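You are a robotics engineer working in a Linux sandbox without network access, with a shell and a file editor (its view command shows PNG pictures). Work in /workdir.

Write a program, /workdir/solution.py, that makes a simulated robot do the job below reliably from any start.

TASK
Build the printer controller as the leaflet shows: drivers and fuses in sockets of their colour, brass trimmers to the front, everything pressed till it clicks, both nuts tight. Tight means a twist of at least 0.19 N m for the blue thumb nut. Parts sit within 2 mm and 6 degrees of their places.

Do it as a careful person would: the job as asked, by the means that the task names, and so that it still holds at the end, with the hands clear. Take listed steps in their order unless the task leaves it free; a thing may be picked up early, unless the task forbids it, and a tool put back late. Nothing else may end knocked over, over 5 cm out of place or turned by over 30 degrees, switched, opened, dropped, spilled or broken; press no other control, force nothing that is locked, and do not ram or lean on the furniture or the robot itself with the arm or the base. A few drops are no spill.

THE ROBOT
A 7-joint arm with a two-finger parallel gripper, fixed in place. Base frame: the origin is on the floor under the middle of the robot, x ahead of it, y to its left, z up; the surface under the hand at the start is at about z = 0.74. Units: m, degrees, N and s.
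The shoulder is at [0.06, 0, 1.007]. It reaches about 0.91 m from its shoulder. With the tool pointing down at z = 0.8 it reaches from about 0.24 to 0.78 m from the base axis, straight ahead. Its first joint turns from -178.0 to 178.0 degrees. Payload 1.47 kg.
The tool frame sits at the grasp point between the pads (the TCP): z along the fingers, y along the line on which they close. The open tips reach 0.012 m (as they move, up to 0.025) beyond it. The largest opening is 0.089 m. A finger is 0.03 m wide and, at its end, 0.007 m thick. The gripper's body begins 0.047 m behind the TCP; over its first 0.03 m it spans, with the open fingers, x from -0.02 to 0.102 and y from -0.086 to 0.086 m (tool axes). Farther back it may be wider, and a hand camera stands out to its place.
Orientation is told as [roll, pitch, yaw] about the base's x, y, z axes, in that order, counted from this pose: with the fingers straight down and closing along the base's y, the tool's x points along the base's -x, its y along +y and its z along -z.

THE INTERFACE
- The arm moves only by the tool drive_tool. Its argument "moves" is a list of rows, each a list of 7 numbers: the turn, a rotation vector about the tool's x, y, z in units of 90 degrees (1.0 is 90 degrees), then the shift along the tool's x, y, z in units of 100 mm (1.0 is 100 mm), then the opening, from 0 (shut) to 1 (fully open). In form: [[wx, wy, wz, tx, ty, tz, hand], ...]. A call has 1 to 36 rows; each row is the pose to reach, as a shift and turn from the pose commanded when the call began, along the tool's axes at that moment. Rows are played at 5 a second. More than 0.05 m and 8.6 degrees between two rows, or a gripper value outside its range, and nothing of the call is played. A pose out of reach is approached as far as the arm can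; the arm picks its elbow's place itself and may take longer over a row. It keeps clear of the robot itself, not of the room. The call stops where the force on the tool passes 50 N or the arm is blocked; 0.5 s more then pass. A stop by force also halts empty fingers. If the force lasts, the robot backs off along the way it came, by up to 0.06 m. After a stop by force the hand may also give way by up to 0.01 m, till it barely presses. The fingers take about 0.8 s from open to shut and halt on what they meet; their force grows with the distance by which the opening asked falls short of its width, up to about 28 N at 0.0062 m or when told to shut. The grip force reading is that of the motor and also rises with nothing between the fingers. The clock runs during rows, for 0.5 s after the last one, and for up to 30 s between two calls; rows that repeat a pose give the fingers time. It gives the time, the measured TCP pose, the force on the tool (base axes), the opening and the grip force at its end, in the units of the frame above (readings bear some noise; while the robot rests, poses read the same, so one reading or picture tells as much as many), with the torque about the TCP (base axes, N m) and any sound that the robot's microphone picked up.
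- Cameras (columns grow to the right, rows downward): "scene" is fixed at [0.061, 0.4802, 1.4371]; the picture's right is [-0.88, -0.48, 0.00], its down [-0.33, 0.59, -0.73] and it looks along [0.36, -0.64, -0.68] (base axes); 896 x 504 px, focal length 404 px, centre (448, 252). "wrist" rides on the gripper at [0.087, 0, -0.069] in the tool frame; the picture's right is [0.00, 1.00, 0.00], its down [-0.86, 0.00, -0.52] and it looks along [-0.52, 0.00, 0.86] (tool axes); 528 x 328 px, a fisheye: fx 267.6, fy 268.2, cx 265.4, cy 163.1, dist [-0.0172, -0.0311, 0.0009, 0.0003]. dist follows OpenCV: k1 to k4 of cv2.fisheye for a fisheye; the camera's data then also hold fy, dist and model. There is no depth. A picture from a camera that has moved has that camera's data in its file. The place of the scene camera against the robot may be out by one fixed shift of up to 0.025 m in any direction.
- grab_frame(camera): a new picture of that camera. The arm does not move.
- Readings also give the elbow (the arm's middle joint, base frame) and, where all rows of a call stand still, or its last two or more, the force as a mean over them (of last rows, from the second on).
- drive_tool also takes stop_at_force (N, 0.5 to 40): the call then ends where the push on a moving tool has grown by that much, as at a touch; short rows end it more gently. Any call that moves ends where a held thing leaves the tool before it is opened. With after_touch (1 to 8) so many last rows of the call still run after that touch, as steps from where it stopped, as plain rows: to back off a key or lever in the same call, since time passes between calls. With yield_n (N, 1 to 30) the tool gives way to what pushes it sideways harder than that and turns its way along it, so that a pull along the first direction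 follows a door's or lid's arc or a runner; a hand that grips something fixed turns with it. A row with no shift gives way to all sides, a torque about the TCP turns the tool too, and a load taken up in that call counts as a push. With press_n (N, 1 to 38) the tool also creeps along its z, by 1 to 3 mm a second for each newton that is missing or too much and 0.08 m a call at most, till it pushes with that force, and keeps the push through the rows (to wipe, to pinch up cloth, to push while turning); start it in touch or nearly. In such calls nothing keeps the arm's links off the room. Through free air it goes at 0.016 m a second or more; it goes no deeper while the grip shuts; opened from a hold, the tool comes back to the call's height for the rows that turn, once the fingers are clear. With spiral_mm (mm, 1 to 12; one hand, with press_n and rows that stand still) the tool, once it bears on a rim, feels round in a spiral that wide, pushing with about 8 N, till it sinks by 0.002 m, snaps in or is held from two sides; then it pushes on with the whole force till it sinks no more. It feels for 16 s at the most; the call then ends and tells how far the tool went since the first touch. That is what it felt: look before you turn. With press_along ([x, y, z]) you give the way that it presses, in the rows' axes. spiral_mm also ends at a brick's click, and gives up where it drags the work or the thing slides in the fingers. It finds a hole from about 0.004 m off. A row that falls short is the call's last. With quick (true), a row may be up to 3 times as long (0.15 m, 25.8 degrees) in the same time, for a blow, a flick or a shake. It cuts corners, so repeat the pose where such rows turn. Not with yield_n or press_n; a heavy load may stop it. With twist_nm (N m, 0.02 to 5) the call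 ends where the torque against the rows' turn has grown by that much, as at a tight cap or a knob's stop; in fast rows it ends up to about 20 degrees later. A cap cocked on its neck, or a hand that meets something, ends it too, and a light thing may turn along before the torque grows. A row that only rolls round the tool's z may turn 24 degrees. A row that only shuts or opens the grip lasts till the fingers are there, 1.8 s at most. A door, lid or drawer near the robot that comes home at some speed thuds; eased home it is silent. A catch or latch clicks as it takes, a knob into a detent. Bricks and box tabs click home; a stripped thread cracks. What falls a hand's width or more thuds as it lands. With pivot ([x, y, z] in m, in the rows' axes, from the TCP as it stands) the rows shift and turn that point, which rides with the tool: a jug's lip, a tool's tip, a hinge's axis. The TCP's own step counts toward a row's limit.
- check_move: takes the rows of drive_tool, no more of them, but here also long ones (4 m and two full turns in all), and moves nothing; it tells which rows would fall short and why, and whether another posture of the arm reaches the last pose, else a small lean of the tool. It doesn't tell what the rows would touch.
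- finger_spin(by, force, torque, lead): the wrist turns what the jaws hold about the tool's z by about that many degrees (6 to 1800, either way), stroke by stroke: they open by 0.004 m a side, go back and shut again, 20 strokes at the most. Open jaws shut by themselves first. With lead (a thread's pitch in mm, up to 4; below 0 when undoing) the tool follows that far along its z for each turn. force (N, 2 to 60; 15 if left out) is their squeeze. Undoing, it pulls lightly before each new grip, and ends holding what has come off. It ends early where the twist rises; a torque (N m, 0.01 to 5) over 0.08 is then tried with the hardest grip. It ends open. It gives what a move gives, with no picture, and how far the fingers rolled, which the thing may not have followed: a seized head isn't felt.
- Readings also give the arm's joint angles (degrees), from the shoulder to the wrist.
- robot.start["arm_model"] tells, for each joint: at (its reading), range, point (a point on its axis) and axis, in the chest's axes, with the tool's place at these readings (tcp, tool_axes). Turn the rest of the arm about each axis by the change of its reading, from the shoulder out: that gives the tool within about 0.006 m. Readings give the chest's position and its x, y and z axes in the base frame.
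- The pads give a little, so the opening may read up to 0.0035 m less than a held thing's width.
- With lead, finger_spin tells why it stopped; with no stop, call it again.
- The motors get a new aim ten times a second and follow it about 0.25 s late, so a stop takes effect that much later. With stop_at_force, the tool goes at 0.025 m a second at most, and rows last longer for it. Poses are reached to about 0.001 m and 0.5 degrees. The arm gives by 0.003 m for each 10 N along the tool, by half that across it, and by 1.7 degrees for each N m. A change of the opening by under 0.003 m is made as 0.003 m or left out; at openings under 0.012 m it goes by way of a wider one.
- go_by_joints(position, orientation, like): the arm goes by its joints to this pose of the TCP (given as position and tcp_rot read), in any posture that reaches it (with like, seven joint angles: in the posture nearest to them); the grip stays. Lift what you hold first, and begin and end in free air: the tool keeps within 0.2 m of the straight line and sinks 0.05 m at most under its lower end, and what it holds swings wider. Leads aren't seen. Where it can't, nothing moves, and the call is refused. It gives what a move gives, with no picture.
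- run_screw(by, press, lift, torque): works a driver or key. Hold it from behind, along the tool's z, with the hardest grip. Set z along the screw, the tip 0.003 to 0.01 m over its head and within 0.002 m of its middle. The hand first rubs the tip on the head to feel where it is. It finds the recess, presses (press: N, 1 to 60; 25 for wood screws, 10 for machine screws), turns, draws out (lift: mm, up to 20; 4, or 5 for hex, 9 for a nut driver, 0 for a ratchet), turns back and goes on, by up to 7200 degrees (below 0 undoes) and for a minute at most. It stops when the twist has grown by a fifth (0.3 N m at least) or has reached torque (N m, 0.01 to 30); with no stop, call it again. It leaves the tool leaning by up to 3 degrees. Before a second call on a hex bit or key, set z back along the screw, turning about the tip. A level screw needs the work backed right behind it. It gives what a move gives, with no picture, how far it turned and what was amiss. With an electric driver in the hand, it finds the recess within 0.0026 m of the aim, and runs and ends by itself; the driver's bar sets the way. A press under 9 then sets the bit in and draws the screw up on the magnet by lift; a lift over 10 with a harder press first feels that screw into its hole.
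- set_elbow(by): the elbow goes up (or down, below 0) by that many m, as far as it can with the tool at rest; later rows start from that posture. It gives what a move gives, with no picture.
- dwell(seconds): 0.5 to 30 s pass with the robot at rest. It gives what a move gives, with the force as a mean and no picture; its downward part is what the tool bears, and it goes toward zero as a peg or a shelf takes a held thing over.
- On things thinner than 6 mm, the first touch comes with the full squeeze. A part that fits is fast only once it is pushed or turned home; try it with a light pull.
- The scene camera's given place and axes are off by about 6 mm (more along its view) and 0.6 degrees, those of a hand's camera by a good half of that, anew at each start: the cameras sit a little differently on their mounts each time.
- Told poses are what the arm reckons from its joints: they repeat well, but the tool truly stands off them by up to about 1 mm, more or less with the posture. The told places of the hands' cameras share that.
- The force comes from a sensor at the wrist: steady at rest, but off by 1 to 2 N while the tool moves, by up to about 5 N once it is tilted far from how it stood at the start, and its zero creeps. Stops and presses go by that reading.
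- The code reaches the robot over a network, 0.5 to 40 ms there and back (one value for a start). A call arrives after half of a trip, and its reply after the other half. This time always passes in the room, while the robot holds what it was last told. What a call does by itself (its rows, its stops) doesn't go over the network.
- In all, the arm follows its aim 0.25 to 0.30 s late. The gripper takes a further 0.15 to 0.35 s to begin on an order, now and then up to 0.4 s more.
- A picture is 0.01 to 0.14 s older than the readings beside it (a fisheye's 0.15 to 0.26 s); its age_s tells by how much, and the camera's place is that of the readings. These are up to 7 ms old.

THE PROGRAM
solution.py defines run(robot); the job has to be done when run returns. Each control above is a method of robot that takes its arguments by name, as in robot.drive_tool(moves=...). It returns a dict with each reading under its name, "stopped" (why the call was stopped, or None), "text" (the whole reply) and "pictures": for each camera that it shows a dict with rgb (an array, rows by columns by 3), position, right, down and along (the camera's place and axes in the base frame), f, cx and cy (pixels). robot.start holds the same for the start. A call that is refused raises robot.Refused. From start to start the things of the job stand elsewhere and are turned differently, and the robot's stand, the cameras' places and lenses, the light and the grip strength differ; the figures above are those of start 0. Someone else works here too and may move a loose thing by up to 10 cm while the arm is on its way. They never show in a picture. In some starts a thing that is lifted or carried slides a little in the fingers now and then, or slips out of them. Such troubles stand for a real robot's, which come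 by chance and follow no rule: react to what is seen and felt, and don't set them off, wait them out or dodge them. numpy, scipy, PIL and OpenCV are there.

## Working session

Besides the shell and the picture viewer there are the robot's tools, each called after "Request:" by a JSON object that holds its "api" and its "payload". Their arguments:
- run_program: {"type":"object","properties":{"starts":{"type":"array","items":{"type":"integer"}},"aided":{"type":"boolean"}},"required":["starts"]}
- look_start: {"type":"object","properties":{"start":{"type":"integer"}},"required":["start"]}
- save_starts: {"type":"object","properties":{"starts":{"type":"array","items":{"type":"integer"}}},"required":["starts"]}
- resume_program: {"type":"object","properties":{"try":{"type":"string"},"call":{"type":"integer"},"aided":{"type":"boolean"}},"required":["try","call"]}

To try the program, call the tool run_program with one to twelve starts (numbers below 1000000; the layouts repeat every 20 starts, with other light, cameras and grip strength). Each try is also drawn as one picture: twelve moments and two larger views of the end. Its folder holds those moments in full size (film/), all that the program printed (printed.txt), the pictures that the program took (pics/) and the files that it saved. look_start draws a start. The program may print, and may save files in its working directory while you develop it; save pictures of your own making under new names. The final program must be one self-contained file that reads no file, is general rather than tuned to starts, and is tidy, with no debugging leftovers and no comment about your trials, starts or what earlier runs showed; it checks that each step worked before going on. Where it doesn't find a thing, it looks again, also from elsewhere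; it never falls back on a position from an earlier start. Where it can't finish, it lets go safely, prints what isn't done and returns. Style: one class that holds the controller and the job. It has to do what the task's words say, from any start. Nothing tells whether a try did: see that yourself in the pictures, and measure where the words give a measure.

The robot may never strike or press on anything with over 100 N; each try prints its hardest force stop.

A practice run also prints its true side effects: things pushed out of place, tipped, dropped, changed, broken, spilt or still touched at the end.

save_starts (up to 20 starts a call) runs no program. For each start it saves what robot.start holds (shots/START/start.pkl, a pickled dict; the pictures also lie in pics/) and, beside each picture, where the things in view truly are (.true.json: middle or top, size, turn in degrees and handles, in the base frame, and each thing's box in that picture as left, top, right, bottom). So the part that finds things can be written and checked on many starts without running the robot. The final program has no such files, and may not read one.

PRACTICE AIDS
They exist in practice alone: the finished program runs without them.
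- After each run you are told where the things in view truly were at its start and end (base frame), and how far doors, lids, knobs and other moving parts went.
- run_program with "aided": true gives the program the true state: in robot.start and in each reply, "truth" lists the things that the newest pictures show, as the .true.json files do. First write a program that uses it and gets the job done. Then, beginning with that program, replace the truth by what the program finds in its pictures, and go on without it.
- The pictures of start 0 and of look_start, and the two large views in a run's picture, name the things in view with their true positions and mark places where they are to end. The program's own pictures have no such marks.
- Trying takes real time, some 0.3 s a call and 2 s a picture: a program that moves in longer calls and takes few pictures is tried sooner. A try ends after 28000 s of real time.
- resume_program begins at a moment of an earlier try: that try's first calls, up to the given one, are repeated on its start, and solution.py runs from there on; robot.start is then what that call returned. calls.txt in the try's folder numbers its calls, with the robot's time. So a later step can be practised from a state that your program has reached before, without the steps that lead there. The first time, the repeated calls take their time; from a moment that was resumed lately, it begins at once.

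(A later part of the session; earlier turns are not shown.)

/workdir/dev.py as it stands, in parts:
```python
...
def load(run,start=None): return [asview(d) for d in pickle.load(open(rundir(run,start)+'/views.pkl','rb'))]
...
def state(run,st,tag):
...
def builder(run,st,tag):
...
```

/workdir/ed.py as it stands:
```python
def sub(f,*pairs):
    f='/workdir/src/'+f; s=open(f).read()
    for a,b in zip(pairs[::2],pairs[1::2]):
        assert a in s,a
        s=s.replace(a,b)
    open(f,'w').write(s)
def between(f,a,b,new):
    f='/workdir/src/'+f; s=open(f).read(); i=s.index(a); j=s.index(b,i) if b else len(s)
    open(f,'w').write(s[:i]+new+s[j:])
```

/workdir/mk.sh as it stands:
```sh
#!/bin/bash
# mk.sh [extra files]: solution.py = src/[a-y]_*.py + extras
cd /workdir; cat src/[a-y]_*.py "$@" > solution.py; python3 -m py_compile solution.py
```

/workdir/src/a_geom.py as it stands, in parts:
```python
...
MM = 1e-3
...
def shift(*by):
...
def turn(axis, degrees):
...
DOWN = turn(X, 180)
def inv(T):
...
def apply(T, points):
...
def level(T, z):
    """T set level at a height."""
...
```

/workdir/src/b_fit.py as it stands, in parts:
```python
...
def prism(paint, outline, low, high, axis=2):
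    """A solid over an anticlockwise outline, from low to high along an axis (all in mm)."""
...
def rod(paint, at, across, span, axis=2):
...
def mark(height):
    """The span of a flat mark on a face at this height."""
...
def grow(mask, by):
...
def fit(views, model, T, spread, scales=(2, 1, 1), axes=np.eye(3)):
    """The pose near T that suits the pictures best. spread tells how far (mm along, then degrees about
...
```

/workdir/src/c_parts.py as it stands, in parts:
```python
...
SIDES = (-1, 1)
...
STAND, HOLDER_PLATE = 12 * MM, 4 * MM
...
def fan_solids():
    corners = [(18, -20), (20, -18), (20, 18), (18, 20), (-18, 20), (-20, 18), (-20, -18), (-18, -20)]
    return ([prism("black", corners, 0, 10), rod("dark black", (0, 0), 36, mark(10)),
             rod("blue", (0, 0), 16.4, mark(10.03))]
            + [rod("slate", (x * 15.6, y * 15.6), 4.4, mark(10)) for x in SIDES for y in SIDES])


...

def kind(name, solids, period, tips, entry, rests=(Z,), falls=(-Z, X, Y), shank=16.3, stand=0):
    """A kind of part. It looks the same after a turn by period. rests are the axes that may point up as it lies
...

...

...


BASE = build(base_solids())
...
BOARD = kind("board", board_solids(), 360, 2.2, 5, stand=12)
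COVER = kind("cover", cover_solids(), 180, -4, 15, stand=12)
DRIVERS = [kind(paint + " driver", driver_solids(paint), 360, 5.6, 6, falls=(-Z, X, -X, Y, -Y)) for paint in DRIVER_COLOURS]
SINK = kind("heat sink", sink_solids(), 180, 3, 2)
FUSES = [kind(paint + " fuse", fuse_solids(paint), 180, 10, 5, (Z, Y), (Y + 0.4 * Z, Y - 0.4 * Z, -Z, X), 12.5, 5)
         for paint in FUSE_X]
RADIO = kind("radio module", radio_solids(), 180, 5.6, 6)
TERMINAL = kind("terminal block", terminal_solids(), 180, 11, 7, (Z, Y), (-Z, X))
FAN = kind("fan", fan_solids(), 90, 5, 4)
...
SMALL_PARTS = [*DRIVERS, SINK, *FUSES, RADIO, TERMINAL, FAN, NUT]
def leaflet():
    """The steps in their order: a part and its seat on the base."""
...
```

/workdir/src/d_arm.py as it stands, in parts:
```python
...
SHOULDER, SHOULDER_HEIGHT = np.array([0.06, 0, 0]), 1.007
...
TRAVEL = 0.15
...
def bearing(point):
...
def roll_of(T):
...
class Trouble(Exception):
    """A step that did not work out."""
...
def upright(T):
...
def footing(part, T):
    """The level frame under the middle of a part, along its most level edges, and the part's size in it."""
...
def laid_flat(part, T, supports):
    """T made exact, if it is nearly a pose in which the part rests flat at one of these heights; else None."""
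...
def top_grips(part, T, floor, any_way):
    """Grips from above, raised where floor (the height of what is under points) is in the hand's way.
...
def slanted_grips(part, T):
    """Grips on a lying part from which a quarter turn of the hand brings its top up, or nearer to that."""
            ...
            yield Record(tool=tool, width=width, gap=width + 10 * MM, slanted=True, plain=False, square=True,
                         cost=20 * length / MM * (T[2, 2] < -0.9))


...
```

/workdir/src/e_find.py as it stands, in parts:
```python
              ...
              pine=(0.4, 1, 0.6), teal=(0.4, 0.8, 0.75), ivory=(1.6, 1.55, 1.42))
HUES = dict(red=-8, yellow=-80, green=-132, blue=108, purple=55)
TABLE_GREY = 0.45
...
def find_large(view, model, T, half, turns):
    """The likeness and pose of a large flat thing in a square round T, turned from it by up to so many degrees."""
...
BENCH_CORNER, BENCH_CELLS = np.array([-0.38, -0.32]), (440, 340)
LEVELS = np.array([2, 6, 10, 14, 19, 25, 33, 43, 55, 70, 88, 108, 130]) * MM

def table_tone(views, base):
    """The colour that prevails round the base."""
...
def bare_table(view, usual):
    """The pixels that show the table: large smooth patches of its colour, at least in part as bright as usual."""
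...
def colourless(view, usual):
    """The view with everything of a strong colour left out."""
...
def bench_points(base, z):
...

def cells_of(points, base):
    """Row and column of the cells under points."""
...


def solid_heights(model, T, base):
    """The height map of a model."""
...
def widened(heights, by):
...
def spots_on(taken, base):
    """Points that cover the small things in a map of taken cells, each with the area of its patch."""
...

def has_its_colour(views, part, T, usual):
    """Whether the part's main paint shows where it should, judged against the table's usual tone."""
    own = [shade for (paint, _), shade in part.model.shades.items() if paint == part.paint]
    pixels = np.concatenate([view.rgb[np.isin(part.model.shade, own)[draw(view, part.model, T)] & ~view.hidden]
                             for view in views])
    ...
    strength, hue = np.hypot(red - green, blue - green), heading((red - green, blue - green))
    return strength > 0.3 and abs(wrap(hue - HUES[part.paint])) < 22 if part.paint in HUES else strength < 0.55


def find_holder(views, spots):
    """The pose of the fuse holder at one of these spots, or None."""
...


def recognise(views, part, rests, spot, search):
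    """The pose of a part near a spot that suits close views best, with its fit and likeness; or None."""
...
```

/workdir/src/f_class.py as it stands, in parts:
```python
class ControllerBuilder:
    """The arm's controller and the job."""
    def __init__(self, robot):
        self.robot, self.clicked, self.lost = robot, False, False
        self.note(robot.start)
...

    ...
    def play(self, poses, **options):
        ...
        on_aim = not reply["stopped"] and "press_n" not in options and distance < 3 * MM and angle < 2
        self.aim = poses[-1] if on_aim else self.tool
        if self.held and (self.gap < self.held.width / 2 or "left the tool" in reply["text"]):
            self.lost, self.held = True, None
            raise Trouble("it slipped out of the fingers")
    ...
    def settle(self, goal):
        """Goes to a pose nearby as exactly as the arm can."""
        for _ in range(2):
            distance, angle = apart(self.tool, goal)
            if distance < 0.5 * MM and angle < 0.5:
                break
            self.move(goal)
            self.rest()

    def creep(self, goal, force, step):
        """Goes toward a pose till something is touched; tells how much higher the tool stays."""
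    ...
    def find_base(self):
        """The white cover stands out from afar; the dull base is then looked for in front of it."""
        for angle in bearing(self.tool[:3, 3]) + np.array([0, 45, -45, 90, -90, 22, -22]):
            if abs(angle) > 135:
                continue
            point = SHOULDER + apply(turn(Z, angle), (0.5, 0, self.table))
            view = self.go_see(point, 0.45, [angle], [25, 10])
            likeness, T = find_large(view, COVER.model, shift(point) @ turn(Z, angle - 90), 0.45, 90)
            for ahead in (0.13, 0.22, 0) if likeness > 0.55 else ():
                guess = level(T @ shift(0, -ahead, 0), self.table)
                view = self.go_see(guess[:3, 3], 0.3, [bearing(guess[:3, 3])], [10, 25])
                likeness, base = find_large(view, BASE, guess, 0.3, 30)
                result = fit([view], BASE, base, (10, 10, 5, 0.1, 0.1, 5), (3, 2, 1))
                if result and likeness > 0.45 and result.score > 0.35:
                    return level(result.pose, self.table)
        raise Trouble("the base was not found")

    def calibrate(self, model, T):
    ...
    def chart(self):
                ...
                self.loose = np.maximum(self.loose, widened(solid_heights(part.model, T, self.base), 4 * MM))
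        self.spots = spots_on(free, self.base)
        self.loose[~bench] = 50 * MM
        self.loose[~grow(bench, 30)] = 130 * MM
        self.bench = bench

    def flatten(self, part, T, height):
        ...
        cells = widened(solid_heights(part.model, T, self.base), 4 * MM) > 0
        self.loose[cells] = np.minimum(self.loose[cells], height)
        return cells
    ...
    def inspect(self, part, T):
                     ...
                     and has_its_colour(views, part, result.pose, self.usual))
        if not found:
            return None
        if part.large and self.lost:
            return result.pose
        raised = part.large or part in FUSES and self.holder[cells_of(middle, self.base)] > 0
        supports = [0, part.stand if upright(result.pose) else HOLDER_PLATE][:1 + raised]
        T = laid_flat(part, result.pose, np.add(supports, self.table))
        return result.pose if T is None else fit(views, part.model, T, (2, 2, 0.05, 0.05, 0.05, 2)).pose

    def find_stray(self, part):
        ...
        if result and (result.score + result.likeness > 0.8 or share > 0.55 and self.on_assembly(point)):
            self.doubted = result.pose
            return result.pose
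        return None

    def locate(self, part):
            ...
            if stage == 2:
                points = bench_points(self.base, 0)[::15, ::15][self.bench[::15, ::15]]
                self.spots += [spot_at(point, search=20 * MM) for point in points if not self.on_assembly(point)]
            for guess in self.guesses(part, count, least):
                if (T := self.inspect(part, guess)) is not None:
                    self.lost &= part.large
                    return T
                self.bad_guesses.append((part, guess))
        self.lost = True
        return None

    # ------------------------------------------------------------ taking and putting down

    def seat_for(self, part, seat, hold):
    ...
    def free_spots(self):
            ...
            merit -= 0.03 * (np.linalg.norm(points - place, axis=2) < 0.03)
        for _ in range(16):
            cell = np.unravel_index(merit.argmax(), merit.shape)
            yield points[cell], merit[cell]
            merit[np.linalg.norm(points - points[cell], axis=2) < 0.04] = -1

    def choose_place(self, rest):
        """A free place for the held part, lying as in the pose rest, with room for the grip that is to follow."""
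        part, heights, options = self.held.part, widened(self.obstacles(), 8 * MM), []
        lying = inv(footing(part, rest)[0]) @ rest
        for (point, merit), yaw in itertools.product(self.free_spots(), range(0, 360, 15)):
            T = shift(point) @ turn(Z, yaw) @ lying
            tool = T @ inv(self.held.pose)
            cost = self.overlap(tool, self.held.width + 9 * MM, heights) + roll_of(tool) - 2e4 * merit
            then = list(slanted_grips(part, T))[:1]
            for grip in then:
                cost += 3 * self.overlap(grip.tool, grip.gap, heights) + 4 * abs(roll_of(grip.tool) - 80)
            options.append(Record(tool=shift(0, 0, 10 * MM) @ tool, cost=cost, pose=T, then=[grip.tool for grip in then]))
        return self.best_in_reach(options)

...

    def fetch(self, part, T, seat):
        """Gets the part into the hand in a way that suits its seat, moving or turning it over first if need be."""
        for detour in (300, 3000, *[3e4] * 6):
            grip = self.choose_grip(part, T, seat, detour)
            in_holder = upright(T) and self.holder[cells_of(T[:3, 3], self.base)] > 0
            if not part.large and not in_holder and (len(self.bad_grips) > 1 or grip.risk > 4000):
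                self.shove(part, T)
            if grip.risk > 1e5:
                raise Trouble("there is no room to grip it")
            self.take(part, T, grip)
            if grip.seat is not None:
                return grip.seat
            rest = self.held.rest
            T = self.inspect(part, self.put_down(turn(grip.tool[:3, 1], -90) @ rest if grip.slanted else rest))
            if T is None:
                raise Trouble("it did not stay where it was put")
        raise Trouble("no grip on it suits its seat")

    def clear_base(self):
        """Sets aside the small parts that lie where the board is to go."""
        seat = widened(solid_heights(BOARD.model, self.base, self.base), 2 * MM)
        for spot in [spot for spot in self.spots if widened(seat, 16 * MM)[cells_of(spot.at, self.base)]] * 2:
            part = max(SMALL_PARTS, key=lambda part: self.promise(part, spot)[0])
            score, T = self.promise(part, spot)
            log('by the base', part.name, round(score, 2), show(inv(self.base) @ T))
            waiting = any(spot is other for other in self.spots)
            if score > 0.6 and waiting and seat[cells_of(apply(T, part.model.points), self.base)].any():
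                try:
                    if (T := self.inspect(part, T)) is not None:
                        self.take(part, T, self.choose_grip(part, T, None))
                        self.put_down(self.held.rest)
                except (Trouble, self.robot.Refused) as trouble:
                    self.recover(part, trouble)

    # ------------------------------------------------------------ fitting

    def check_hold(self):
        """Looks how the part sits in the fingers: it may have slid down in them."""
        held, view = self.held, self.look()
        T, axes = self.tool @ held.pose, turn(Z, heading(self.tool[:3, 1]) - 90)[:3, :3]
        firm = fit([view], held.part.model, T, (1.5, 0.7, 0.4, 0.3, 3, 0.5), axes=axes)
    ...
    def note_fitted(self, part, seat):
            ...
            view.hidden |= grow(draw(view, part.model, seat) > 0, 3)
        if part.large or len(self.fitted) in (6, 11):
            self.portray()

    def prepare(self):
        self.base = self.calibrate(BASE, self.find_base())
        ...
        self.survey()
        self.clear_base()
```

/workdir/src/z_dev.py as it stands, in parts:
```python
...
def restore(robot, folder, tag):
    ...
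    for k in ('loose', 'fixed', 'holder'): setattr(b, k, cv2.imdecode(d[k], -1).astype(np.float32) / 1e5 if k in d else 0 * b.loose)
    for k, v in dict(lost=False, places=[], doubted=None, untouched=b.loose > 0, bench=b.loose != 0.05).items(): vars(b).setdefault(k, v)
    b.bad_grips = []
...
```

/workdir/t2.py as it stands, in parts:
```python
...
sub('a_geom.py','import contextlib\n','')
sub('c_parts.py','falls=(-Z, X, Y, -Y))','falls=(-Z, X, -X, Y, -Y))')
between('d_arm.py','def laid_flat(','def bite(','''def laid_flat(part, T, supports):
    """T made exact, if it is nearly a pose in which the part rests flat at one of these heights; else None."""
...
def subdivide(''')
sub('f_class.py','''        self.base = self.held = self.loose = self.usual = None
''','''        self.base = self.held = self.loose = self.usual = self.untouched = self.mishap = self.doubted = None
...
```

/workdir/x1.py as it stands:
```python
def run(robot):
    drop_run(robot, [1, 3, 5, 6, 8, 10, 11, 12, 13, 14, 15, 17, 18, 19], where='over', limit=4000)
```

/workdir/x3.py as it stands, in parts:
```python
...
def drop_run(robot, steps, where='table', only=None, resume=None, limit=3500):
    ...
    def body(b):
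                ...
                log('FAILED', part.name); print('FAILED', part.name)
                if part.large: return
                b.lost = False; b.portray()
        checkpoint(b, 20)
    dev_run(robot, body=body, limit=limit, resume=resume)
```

```bash
cd /workdir && cp -r src src_bak2 && cat > e1.py <<'E'
from ed import *
sub('c_parts.py',
'''    return ([prism("black", corners, 0, 10), rod("dark black", (0, 0), 36, mark(10)),
             rod("blue", (0, 0), 16.4, mark(10.03))]
            + [rod("slate", (x * 15.6, y * 15.6), 4.4, mark(10)) for x in SIDES for y in SIDES])
''','''    solids = [prism("black", corners, 0, 10)]
    for hub, face, top in (("blue", 10, 10.03), ("black", -0.02, -0.05)):
        solids += [rod("dark black", (0, 0), 36, mark(face)), rod(hub, (0, 0), 16.4, mark(top))]
        solids += [rod("slate", (x * 15.6, y * 15.6), 4.4, mark(face)) for x in SIDES for y in SIDES]
    return solids
''',
'shank=16.3, stand=0','shank=12.5, stand=0',
'(Y + 0.4 * Z, Y - 0.4 * Z, -Z, X), 12.5, 5)','(Y + 0.4 * Z, Y - 0.4 * Z, -Z, X), stand=5)',
'(Z, Y), (-Z, X))','(Z, Y), (-Z, X), shank=16.3)')
sub('d_arm.py','''                         cost=20 * length / MM * (T[2, 2] < -0.9))''','''                         cost=100 * (length - min(size[:2])) / MM * (T[2, 2] < -0.9))''')
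sub('e_find.py','blue=108','blue=120','< 22 if part.paint in HUES else','< 24 if paint in HUES else',
'''def has_its_colour(views, part, T, usual):
    """Whether the part's main paint shows where it should, judged against the table's usual tone."""
    own = [shade for (paint, _), shade in part.model.shades.items() if paint == part.paint]
''','''def has_its_colour(views, part, T, usual, paint=None):
    """Whether a paint of the part, else its main one, shows where it should, judged against the table's usual tone."""
    paint = paint or part.paint
    own = [shade for (name, _), shade in part.model.shades.items() if name == paint]
''','HUES[part.paint]','HUES[paint]',
'''def find_holder(''','''def right_way_up(views, part, T, usual):
    """T, or T turned over if that is where the blue hub shows, by which alone the fan's faces differ."""
    poses = [T, T @ shift(part.middle) @ DOWN @ shift(-part.middle)] if part is FAN else [T]
    toward = np.mean([view.camera[:3, 3] for view in views], axis=0) - T[:3, 3]
    return max(poses, key=lambda S: (has_its_colour(views, part, S, usual, "blue"), -S[:3, 2] @ toward))


def find_holder(''',
'''LEVELS = np''','''LEAFLET_Y = 0.175
LEVELS = np''',
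'''def cells_of(''','''def leaflet_heights():
    """The room left to the leaflet, which leans at the back of the bench; its paper looks too like the table to be mapped."""
    return np.clip(2.6 * (bench_points(np.eye(4), 0)[..., 1] - LEAFLET_Y), 0, 0.3).astype(np.float32)


def cells_of(''')
sub('f_class.py',
'''        for _ in range(2):
            poses = self.route(goal)
            if poses and self.follow(poses):
                return
            log('travel failed', poses is None)
''','''        for _ in range(2):
            poses = self.route(goal)
            if poses and self.follow(poses):
                return
            log('travel failed', poses is None)
            if poses and self.bumped:
                raise Trouble("the hand met something on its way")
''',
'''        self.aim = poses[-1] if on_aim else self.tool
''','''        self.aim = poses[-1] if on_aim else self.tool
        self.bumped = "force" in (reply["stopped"] or "") or np.linalg.norm(reply["ft_force"]) > 15
''',
'self.robot, self.clicked, self.lost = robot, False, False','self.robot = robot\n        self.clicked = self.bumped = self.lost = False',
'''        for angle in bearing(self.tool[:3, 3]) + np.array([0, 45, -45, 90, -90, 22, -22]):
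            if abs(angle) > 135:
                continue
            point = SHOULDER + apply(turn(Z, angle), (0.5, 0, self.table))
            view = self.go_see(point, 0.45, [angle], [25, 10])
            likeness, T = find_large(view, COVER.model, shift(point) @ turn(Z, angle - 90), 0.45, 90)
            for ahead in (0.13, 0.22, 0) if likeness > 0.55 else ():
                guess = level(T @ shift(0, -ahead, 0), self.table)
                view = self.go_see(guess[:3, 3], 0.3, [bearing(guess[:3, 3])], [10, 25])
                likeness, base = find_large(view, BASE, guess, 0.3, 30)
                result = fit([view], BASE, base, (10, 10, 5, 0.1, 0.1, 5), (3, 2, 1))
                if result and likeness > 0.45 and result.score > 0.35:
                    return level(result.pose, self.table)
        raise Trouble("the base was not found")
''','''        own = bearing(self.tool[:3, 3])
        for angle in [own, *sorted(range(-90, 91, 30), key=lambda angle: abs(angle - own / 2))]:
            with contextlib.suppress(Trouble):
                point = SHOULDER + apply(turn(Z, angle), (0.5, 0, self.table))
                view = self.go_see(point, 0.45, [angle], [25, 10])
                likeness, T = find_large(view, COVER.model, shift(point) @ turn(Z, angle - 90), 0.45, 90)
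                for ahead in (0.13, 0.22, 0) if likeness > 0.55 else ():
                    guess = level(T @ shift(0, -ahead, 0), self.table)
                    view = self.go_see(guess[:3, 3], 0.3, [bearing(guess[:3, 3])], [10, 25])
                    likeness, base = find_large(view, BASE, guess, 0.3, 30)
                    result = fit([view], BASE, base, (10, 10, 5, 0.1, 0.1, 5), (3, 2, 1))
                    if result and likeness > 0.45 and result.score > 0.35:
                        return level(result.pose, self.table)
        raise Trouble("the base was not found")
''',
'''        self.spots = spots_on(free, self.base)
        self.loose[~bench] = 50 * MM
        self.loose[~grow(bench, 30)] = 130 * MM
        self.bench = bench
''','''        self.bench = bench & (leaflet_heights() < 20 * MM)
        self.spots = spots_on(free & self.bench, self.base)
        self.loose[~bench] = 50 * MM
        self.loose[~grow(bench, 30)] = 130 * MM
        self.loose = np.maximum(self.loose, leaflet_heights())
''',
'''        self.loose[cells] = np.minimum(self.loose[cells], height)''','''        self.loose[cells] = np.minimum(self.loose[cells], height * (height > 5 * MM))''',
'''        if not found:
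            return None
        if part.large and self.lost:
            return result.pose
        raised = part.large or part in FUSES and self.holder[cells_of(middle, self.base)] > 0
        supports = [0, part.stand if upright(result.pose) else HOLDER_PLATE][:1 + raised]
        T = laid_flat(part, result.pose, np.add(supports, self.table))
        return result.pose if T is None else fit(views, part.model, T, (2, 2, 0.05, 0.05, 0.05, 2)).pose
''','''        if not found:
            return None
        T = right_way_up(views, part, result.pose, self.usual)
        raised = part.large or part in FUSES and self.holder[cells_of(middle, self.base)] > 0
        flat = laid_flat(part, T, self.table + np.array([0, part.stand if upright(T) else HOLDER_PLATE][:1 + raised]))
        if flat is None or part.large and self.lost:
            return T
        return fit(views, part.model, flat, (2, 2, 0.05, 0.05, 0.05, 2)).pose
''',
'''            self.doubted = result.pose
            return result.pose
''','''            self.doubted = right_way_up(views, part, result.pose, self.usual)
            return self.doubted
''',
'''                points = bench_points(self.base, 0)[::15, ::15][self.bench[::15, ::15]]
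''','''                points = bench_points(self.base, 0)[::15, ::15][(self.bench & (self.loose < 50 * MM))[::15, ::15]]
''',
'''                if (T := self.inspect(part, guess)) is not None:
                    self.lost &= part.large
                    return T
                self.bad_guesses.append((part, guess))
''','''                self.bad_guesses.append((part, guess))
                if (T := self.inspect(part, guess)) is not None:
                    self.bad_guesses.pop()
                    self.lost &= part.large
                    return T
''',
'''        for _ in range(16):
            cell = np.unravel_index(merit.argmax(), merit.shape)
            yield points[cell], merit[cell]
            merit[np.linalg.norm(points - points[cell], axis=2) < 0.04] = -1
''','''        for _ in range(60):
            cell = np.unravel_index(merit.argmax(), merit.shape)
            yield points[cell], merit[cell] - 10 * max(self.held.part.radius + 8 * MM - room[cell], 0)
            merit[np.linalg.norm(points - points[cell], axis=2) < 0.022] = -1
''',
'''        part, heights, options = self.held.part, widened(self.obstacles(), 8 * MM), []
        lying = inv(footing(part, rest)[0]) @ rest
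''','''        part, heights, options = self.held.part, widened(self.obstacles(), 4 * MM), []
        lying = inv(footing(part, rest)[0]) @ rest
        following = sorted(slanted_grips(part, lying), key=lambda grip: grip.cost)[:1]
''',
'''            T = shift(point) @ turn(Z, yaw) @ lying
            tool = T @ inv(self.held.pose)
            cost = self.overlap(tool, self.held.width + 9 * MM, heights) + roll_of(tool) - 2e4 * merit
            then = list(slanted_grips(part, T))[:1]
            for grip in then:
                cost += 3 * self.overlap(grip.tool, grip.gap, heights) + 4 * abs(roll_of(grip.tool) - 80)
            options.append(Record(tool=shift(0, 0, 10 * MM) @ tool, cost=cost, pose=T, then=[grip.tool for grip in then]))
''','''            place = shift(point) @ turn(Z, yaw)
            tool, then = place @ lying @ inv(self.held.pose), [place @ grip.tool for grip in following]
            cost = 2 * self.overlap(tool, self.held.width + 13 * MM, heights) + roll_of(tool) - 2e4 * merit
            for grip, T in zip(following, then):
                cost += 3 * self.overlap(T, grip.gap, heights) + 4 * abs(roll_of(T) - 80)
            options.append(Record(tool=shift(0, 0, 10 * MM) @ tool, cost=cost, pose=place @ lying, then=then))
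''')
between('f_class.py','    def fetch(','    # ------------------------------------------------------------ fitting','''    def fetch(self, part, T, seat):
        """Gets the part into the hand in a way that suits its seat, moving or turning it over first if need be."""
        for detour in (400, 2000, 2000, 4000, *[3e4] * 4):
            grip = self.choose_grip(part, T, seat, detour)
            if not part.large and not grip.slanted and grip.risk > (4000, 1200, -1)[min(len(self.bad_grips), 2)]:
                self.make_room(part, T)
                grip = self.choose_grip(part, T, seat, detour)
            if grip.risk > 1e5:
                raise Trouble("there is no room to grip it")
            self.take(part, T, grip)
            if grip.seat is not None:
                return grip.seat
            rest = self.held.rest
            T = self.inspect(part, self.put_down(turn(grip.tool[:3, 1], -90) @ rest if grip.slanted else rest))
            if T is None:
                raise Trouble("it did not stay where it was put")
        raise Trouble("no grip on it suits its seat")

    def clear_away(self, area, spots):
        """Sets aside the small parts at these spots that reach into an area of the map; tells whether there were any."""
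        near, moved = widened(area, 16 * MM), False
        for spot in [spot for spot in spots if near[cells_of(spot.at, self.base)]] * 2:
            part = max(SMALL_PARTS, key=lambda part: self.promise(part, spot)[0])
            score, T = self.promise(part, spot)
            log('in the way?', part.name, round(score, 2), show(inv(self.base) @ T))
            waiting = any(spot is other for other in self.spots)
            if score > 0.6 and waiting and area[cells_of(apply(T, part.model.points), self.base)].any():
                try:
                    if (T := self.inspect(part, T)) is not None:
                        self.take(part, T, self.choose_grip(part, T, None))
                        self.put_down(self.held.rest)
                        moved = True
                except (Trouble, self.robot.Refused) as trouble:
                    self.recover(part, trouble)
        return moved

    def make_room(self, part, T):
        """Takes away the neighbours of a cramped part, or else pushes the part itself into the open."""
        own, middle, lost = solid_heights(part.model, T, self.base), apply(T, part.middle), self.lost
        if self.holder[cells_of(middle, self.base)] and upright(T):
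            return
        self.loose, tried, self.bad_grips = np.maximum(self.loose, own), self.bad_grips, []
        neighbours = [spot for spot in self.spots if np.linalg.norm((spot.at - middle)[:2]) > 0.7 * part.radius]
        moved = not self.on_assembly(middle) and self.clear_away(widened(own, 14 * MM), neighbours)
        self.lost, self.bad_grips = lost, [] if moved else tried
        if not moved:
            self.shove(part, T)

''')
sub('f_class.py','''        self.clear_base()
''','''        self.clear_away(widened(solid_heights(BOARD.model, self.base, self.base), 2 * MM), self.spots)

    def build(self):
        """Does the leaflet's steps in their order, up to one that fails, and draws the hand back."""
        steps = leaflet()
        try:
            self.prepare()
            for part, seat in steps:
                if not self.fit_part(part, self.base @ seat):
                    break
                self.note_fitted(part, self.base @ seat)
        except (Trouble, self.robot.Refused) as trouble:
            print(f"Stopped: {trouble}")
        with contextlib.suppress(Trouble, self.robot.Refused):
            self.travel(shift(0, 0, max(self.table + TRAVEL - self.aim[2, 3], 0)) @ self.aim)
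        left = [part.name for part, _ in steps[len(self.fitted):]]
        print("Not fitted: " + ", ".join(left) if left else "The controller is built.")
''',
'''        if part.large or len(self.fitted) in (6, 11):
            self.portray()
''','''        if part.large or len(self.fitted) in (6, 11):
            with contextlib.suppress(Trouble):
                self.portray()
''')
open('/workdir/src/run.txt','w').write('''

def run(robot):
    ControllerBuilder(robot).build()
''')
E
python3 e1.py && grep -n "stopped'" runs/035_start94/log.txt | head -2; grep -o "stopped in row [0-9]*: .*" runs/035_*/log.txt | sed 's/.*row [0-9]*: //' | cut -c1-70 | sort | uniq -c | sort -rn | head
```

```text
    168 TOUCH
     28 the force on the tool passed its limit at 50 N (the readings are from 
      2 the held thing left the tool; the commanded pose is now the measured o
      2 it sank and bears again, or is held from two sides; the commanded pose
```

```bash
cd /workdir && python3 - <<'E'
s=open('x3.py').read()
s=s.replace("""                if part.large: return
                b.lost = False; b.portray()
""","""                return
""")
open('x3.py','w').write(s)
E
sed -i "s/dict(lost=False, places=\[\]/dict(lost=False, bumped=False, places=[]/" src/z_dev.py
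cat > x1.py <<'E'
def run(robot):
    dev_run(robot, limit=2000)
E
./mk.sh src/z_dev.py x1.py && cat > t.py <<'E'
from dev import *
b=builder('035',89,3)
b.robot=Record(check_move=lambda moves:{'text':'every row is in reach'})
b.usual=table_tone(b.views,b.base)
for v in b.views: v.bare,v.pale=bare_table(v,b.usual),colourless(v,b.usual)
b.loose[b.loose<0.004]=0
b.loose=np.maximum(b.loose,leaflet_heights())
part=DRIVERS[2]
T=shift(0.47,0.37,0.74)@part.falls[0][0]
t=time.time()
g=b.choose_grip(part,T,b.base,400)
g=min((g for g in top_grips(part,T,b.floor,False)),key=lambda g:g.cost)
b.held=Record(part=part,pose=inv(g.tool)@T,rest=T,width=g.width)
p=b.choose_place(T); print(show(p.pose),p.cost,time.time()-t)
b.held=None
b.choose_grip(part,p.pose,b.base,2000)
print([show(inv(T)@g.tool)+[g.cost] for g in slanted_grips(part,T)])
V=load('035',90); usual=state('035',90,17).usual
for nums,at in (((422,423),(416.6,260)),((446,447,448,449),(201,353.2))):
    vs=[v for v in V if v.number in nums]
    r=recognise(vs,FAN,FAN.rests+FAN.falls,np.array([*at,740])*MM,18*MM); print(show(r.pose),r.score,r.likeness,show(right_way_up(vs,FAN,r.pose,usual)))
E
python3 t.py
```

```text
grip purple driver [0.0, 4.0, -14.4, 0.0, 0.0, 90.0] cost 432 32 w 15.2 gap 25.2 share 0.86 skew 0 -20  
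[424.4, 56.7, 751.7, 180.0, 0.0, -90.0] -397.0909964078121 2.4766347408294678
grip purple driver [-19.3, 0.0, -14.5, 0.0, 60.0, 0.0] cost 0 0 w 20.3 gap 30.3 share 0 skew 0 0 slanted 
[[-19.3, 0.0, -14.5, 0.0, 60.0, 0.0, np.float64(0.0)], [0.0, 16.8, -14.5, 0.0, 60.0, -90.0, np.float64(509.9999999999993)], [19.3, 0.0, -14.5, -0.0, 60.0, 180.0, np.float64(0.0)], [0.0, -16.8, -14.5, -0.0, 60.0, 90.0, np.float64(509.9999999999993)]]
[416.6, 260.0, 739.6, 0.6, 0.1, 100.5] 0.7917641744567756 0.8697503805160522 [416.6, 260.0, 739.6, 0.6, 0.1, 100.5]
[201.0, 353.2, 749.5, 179.9, 0.2, 54.0] 0.7510988063953319 0.8426256775856018 [201.0, 353.2, 749.5, 179.9, 0.2, 54.0]
```

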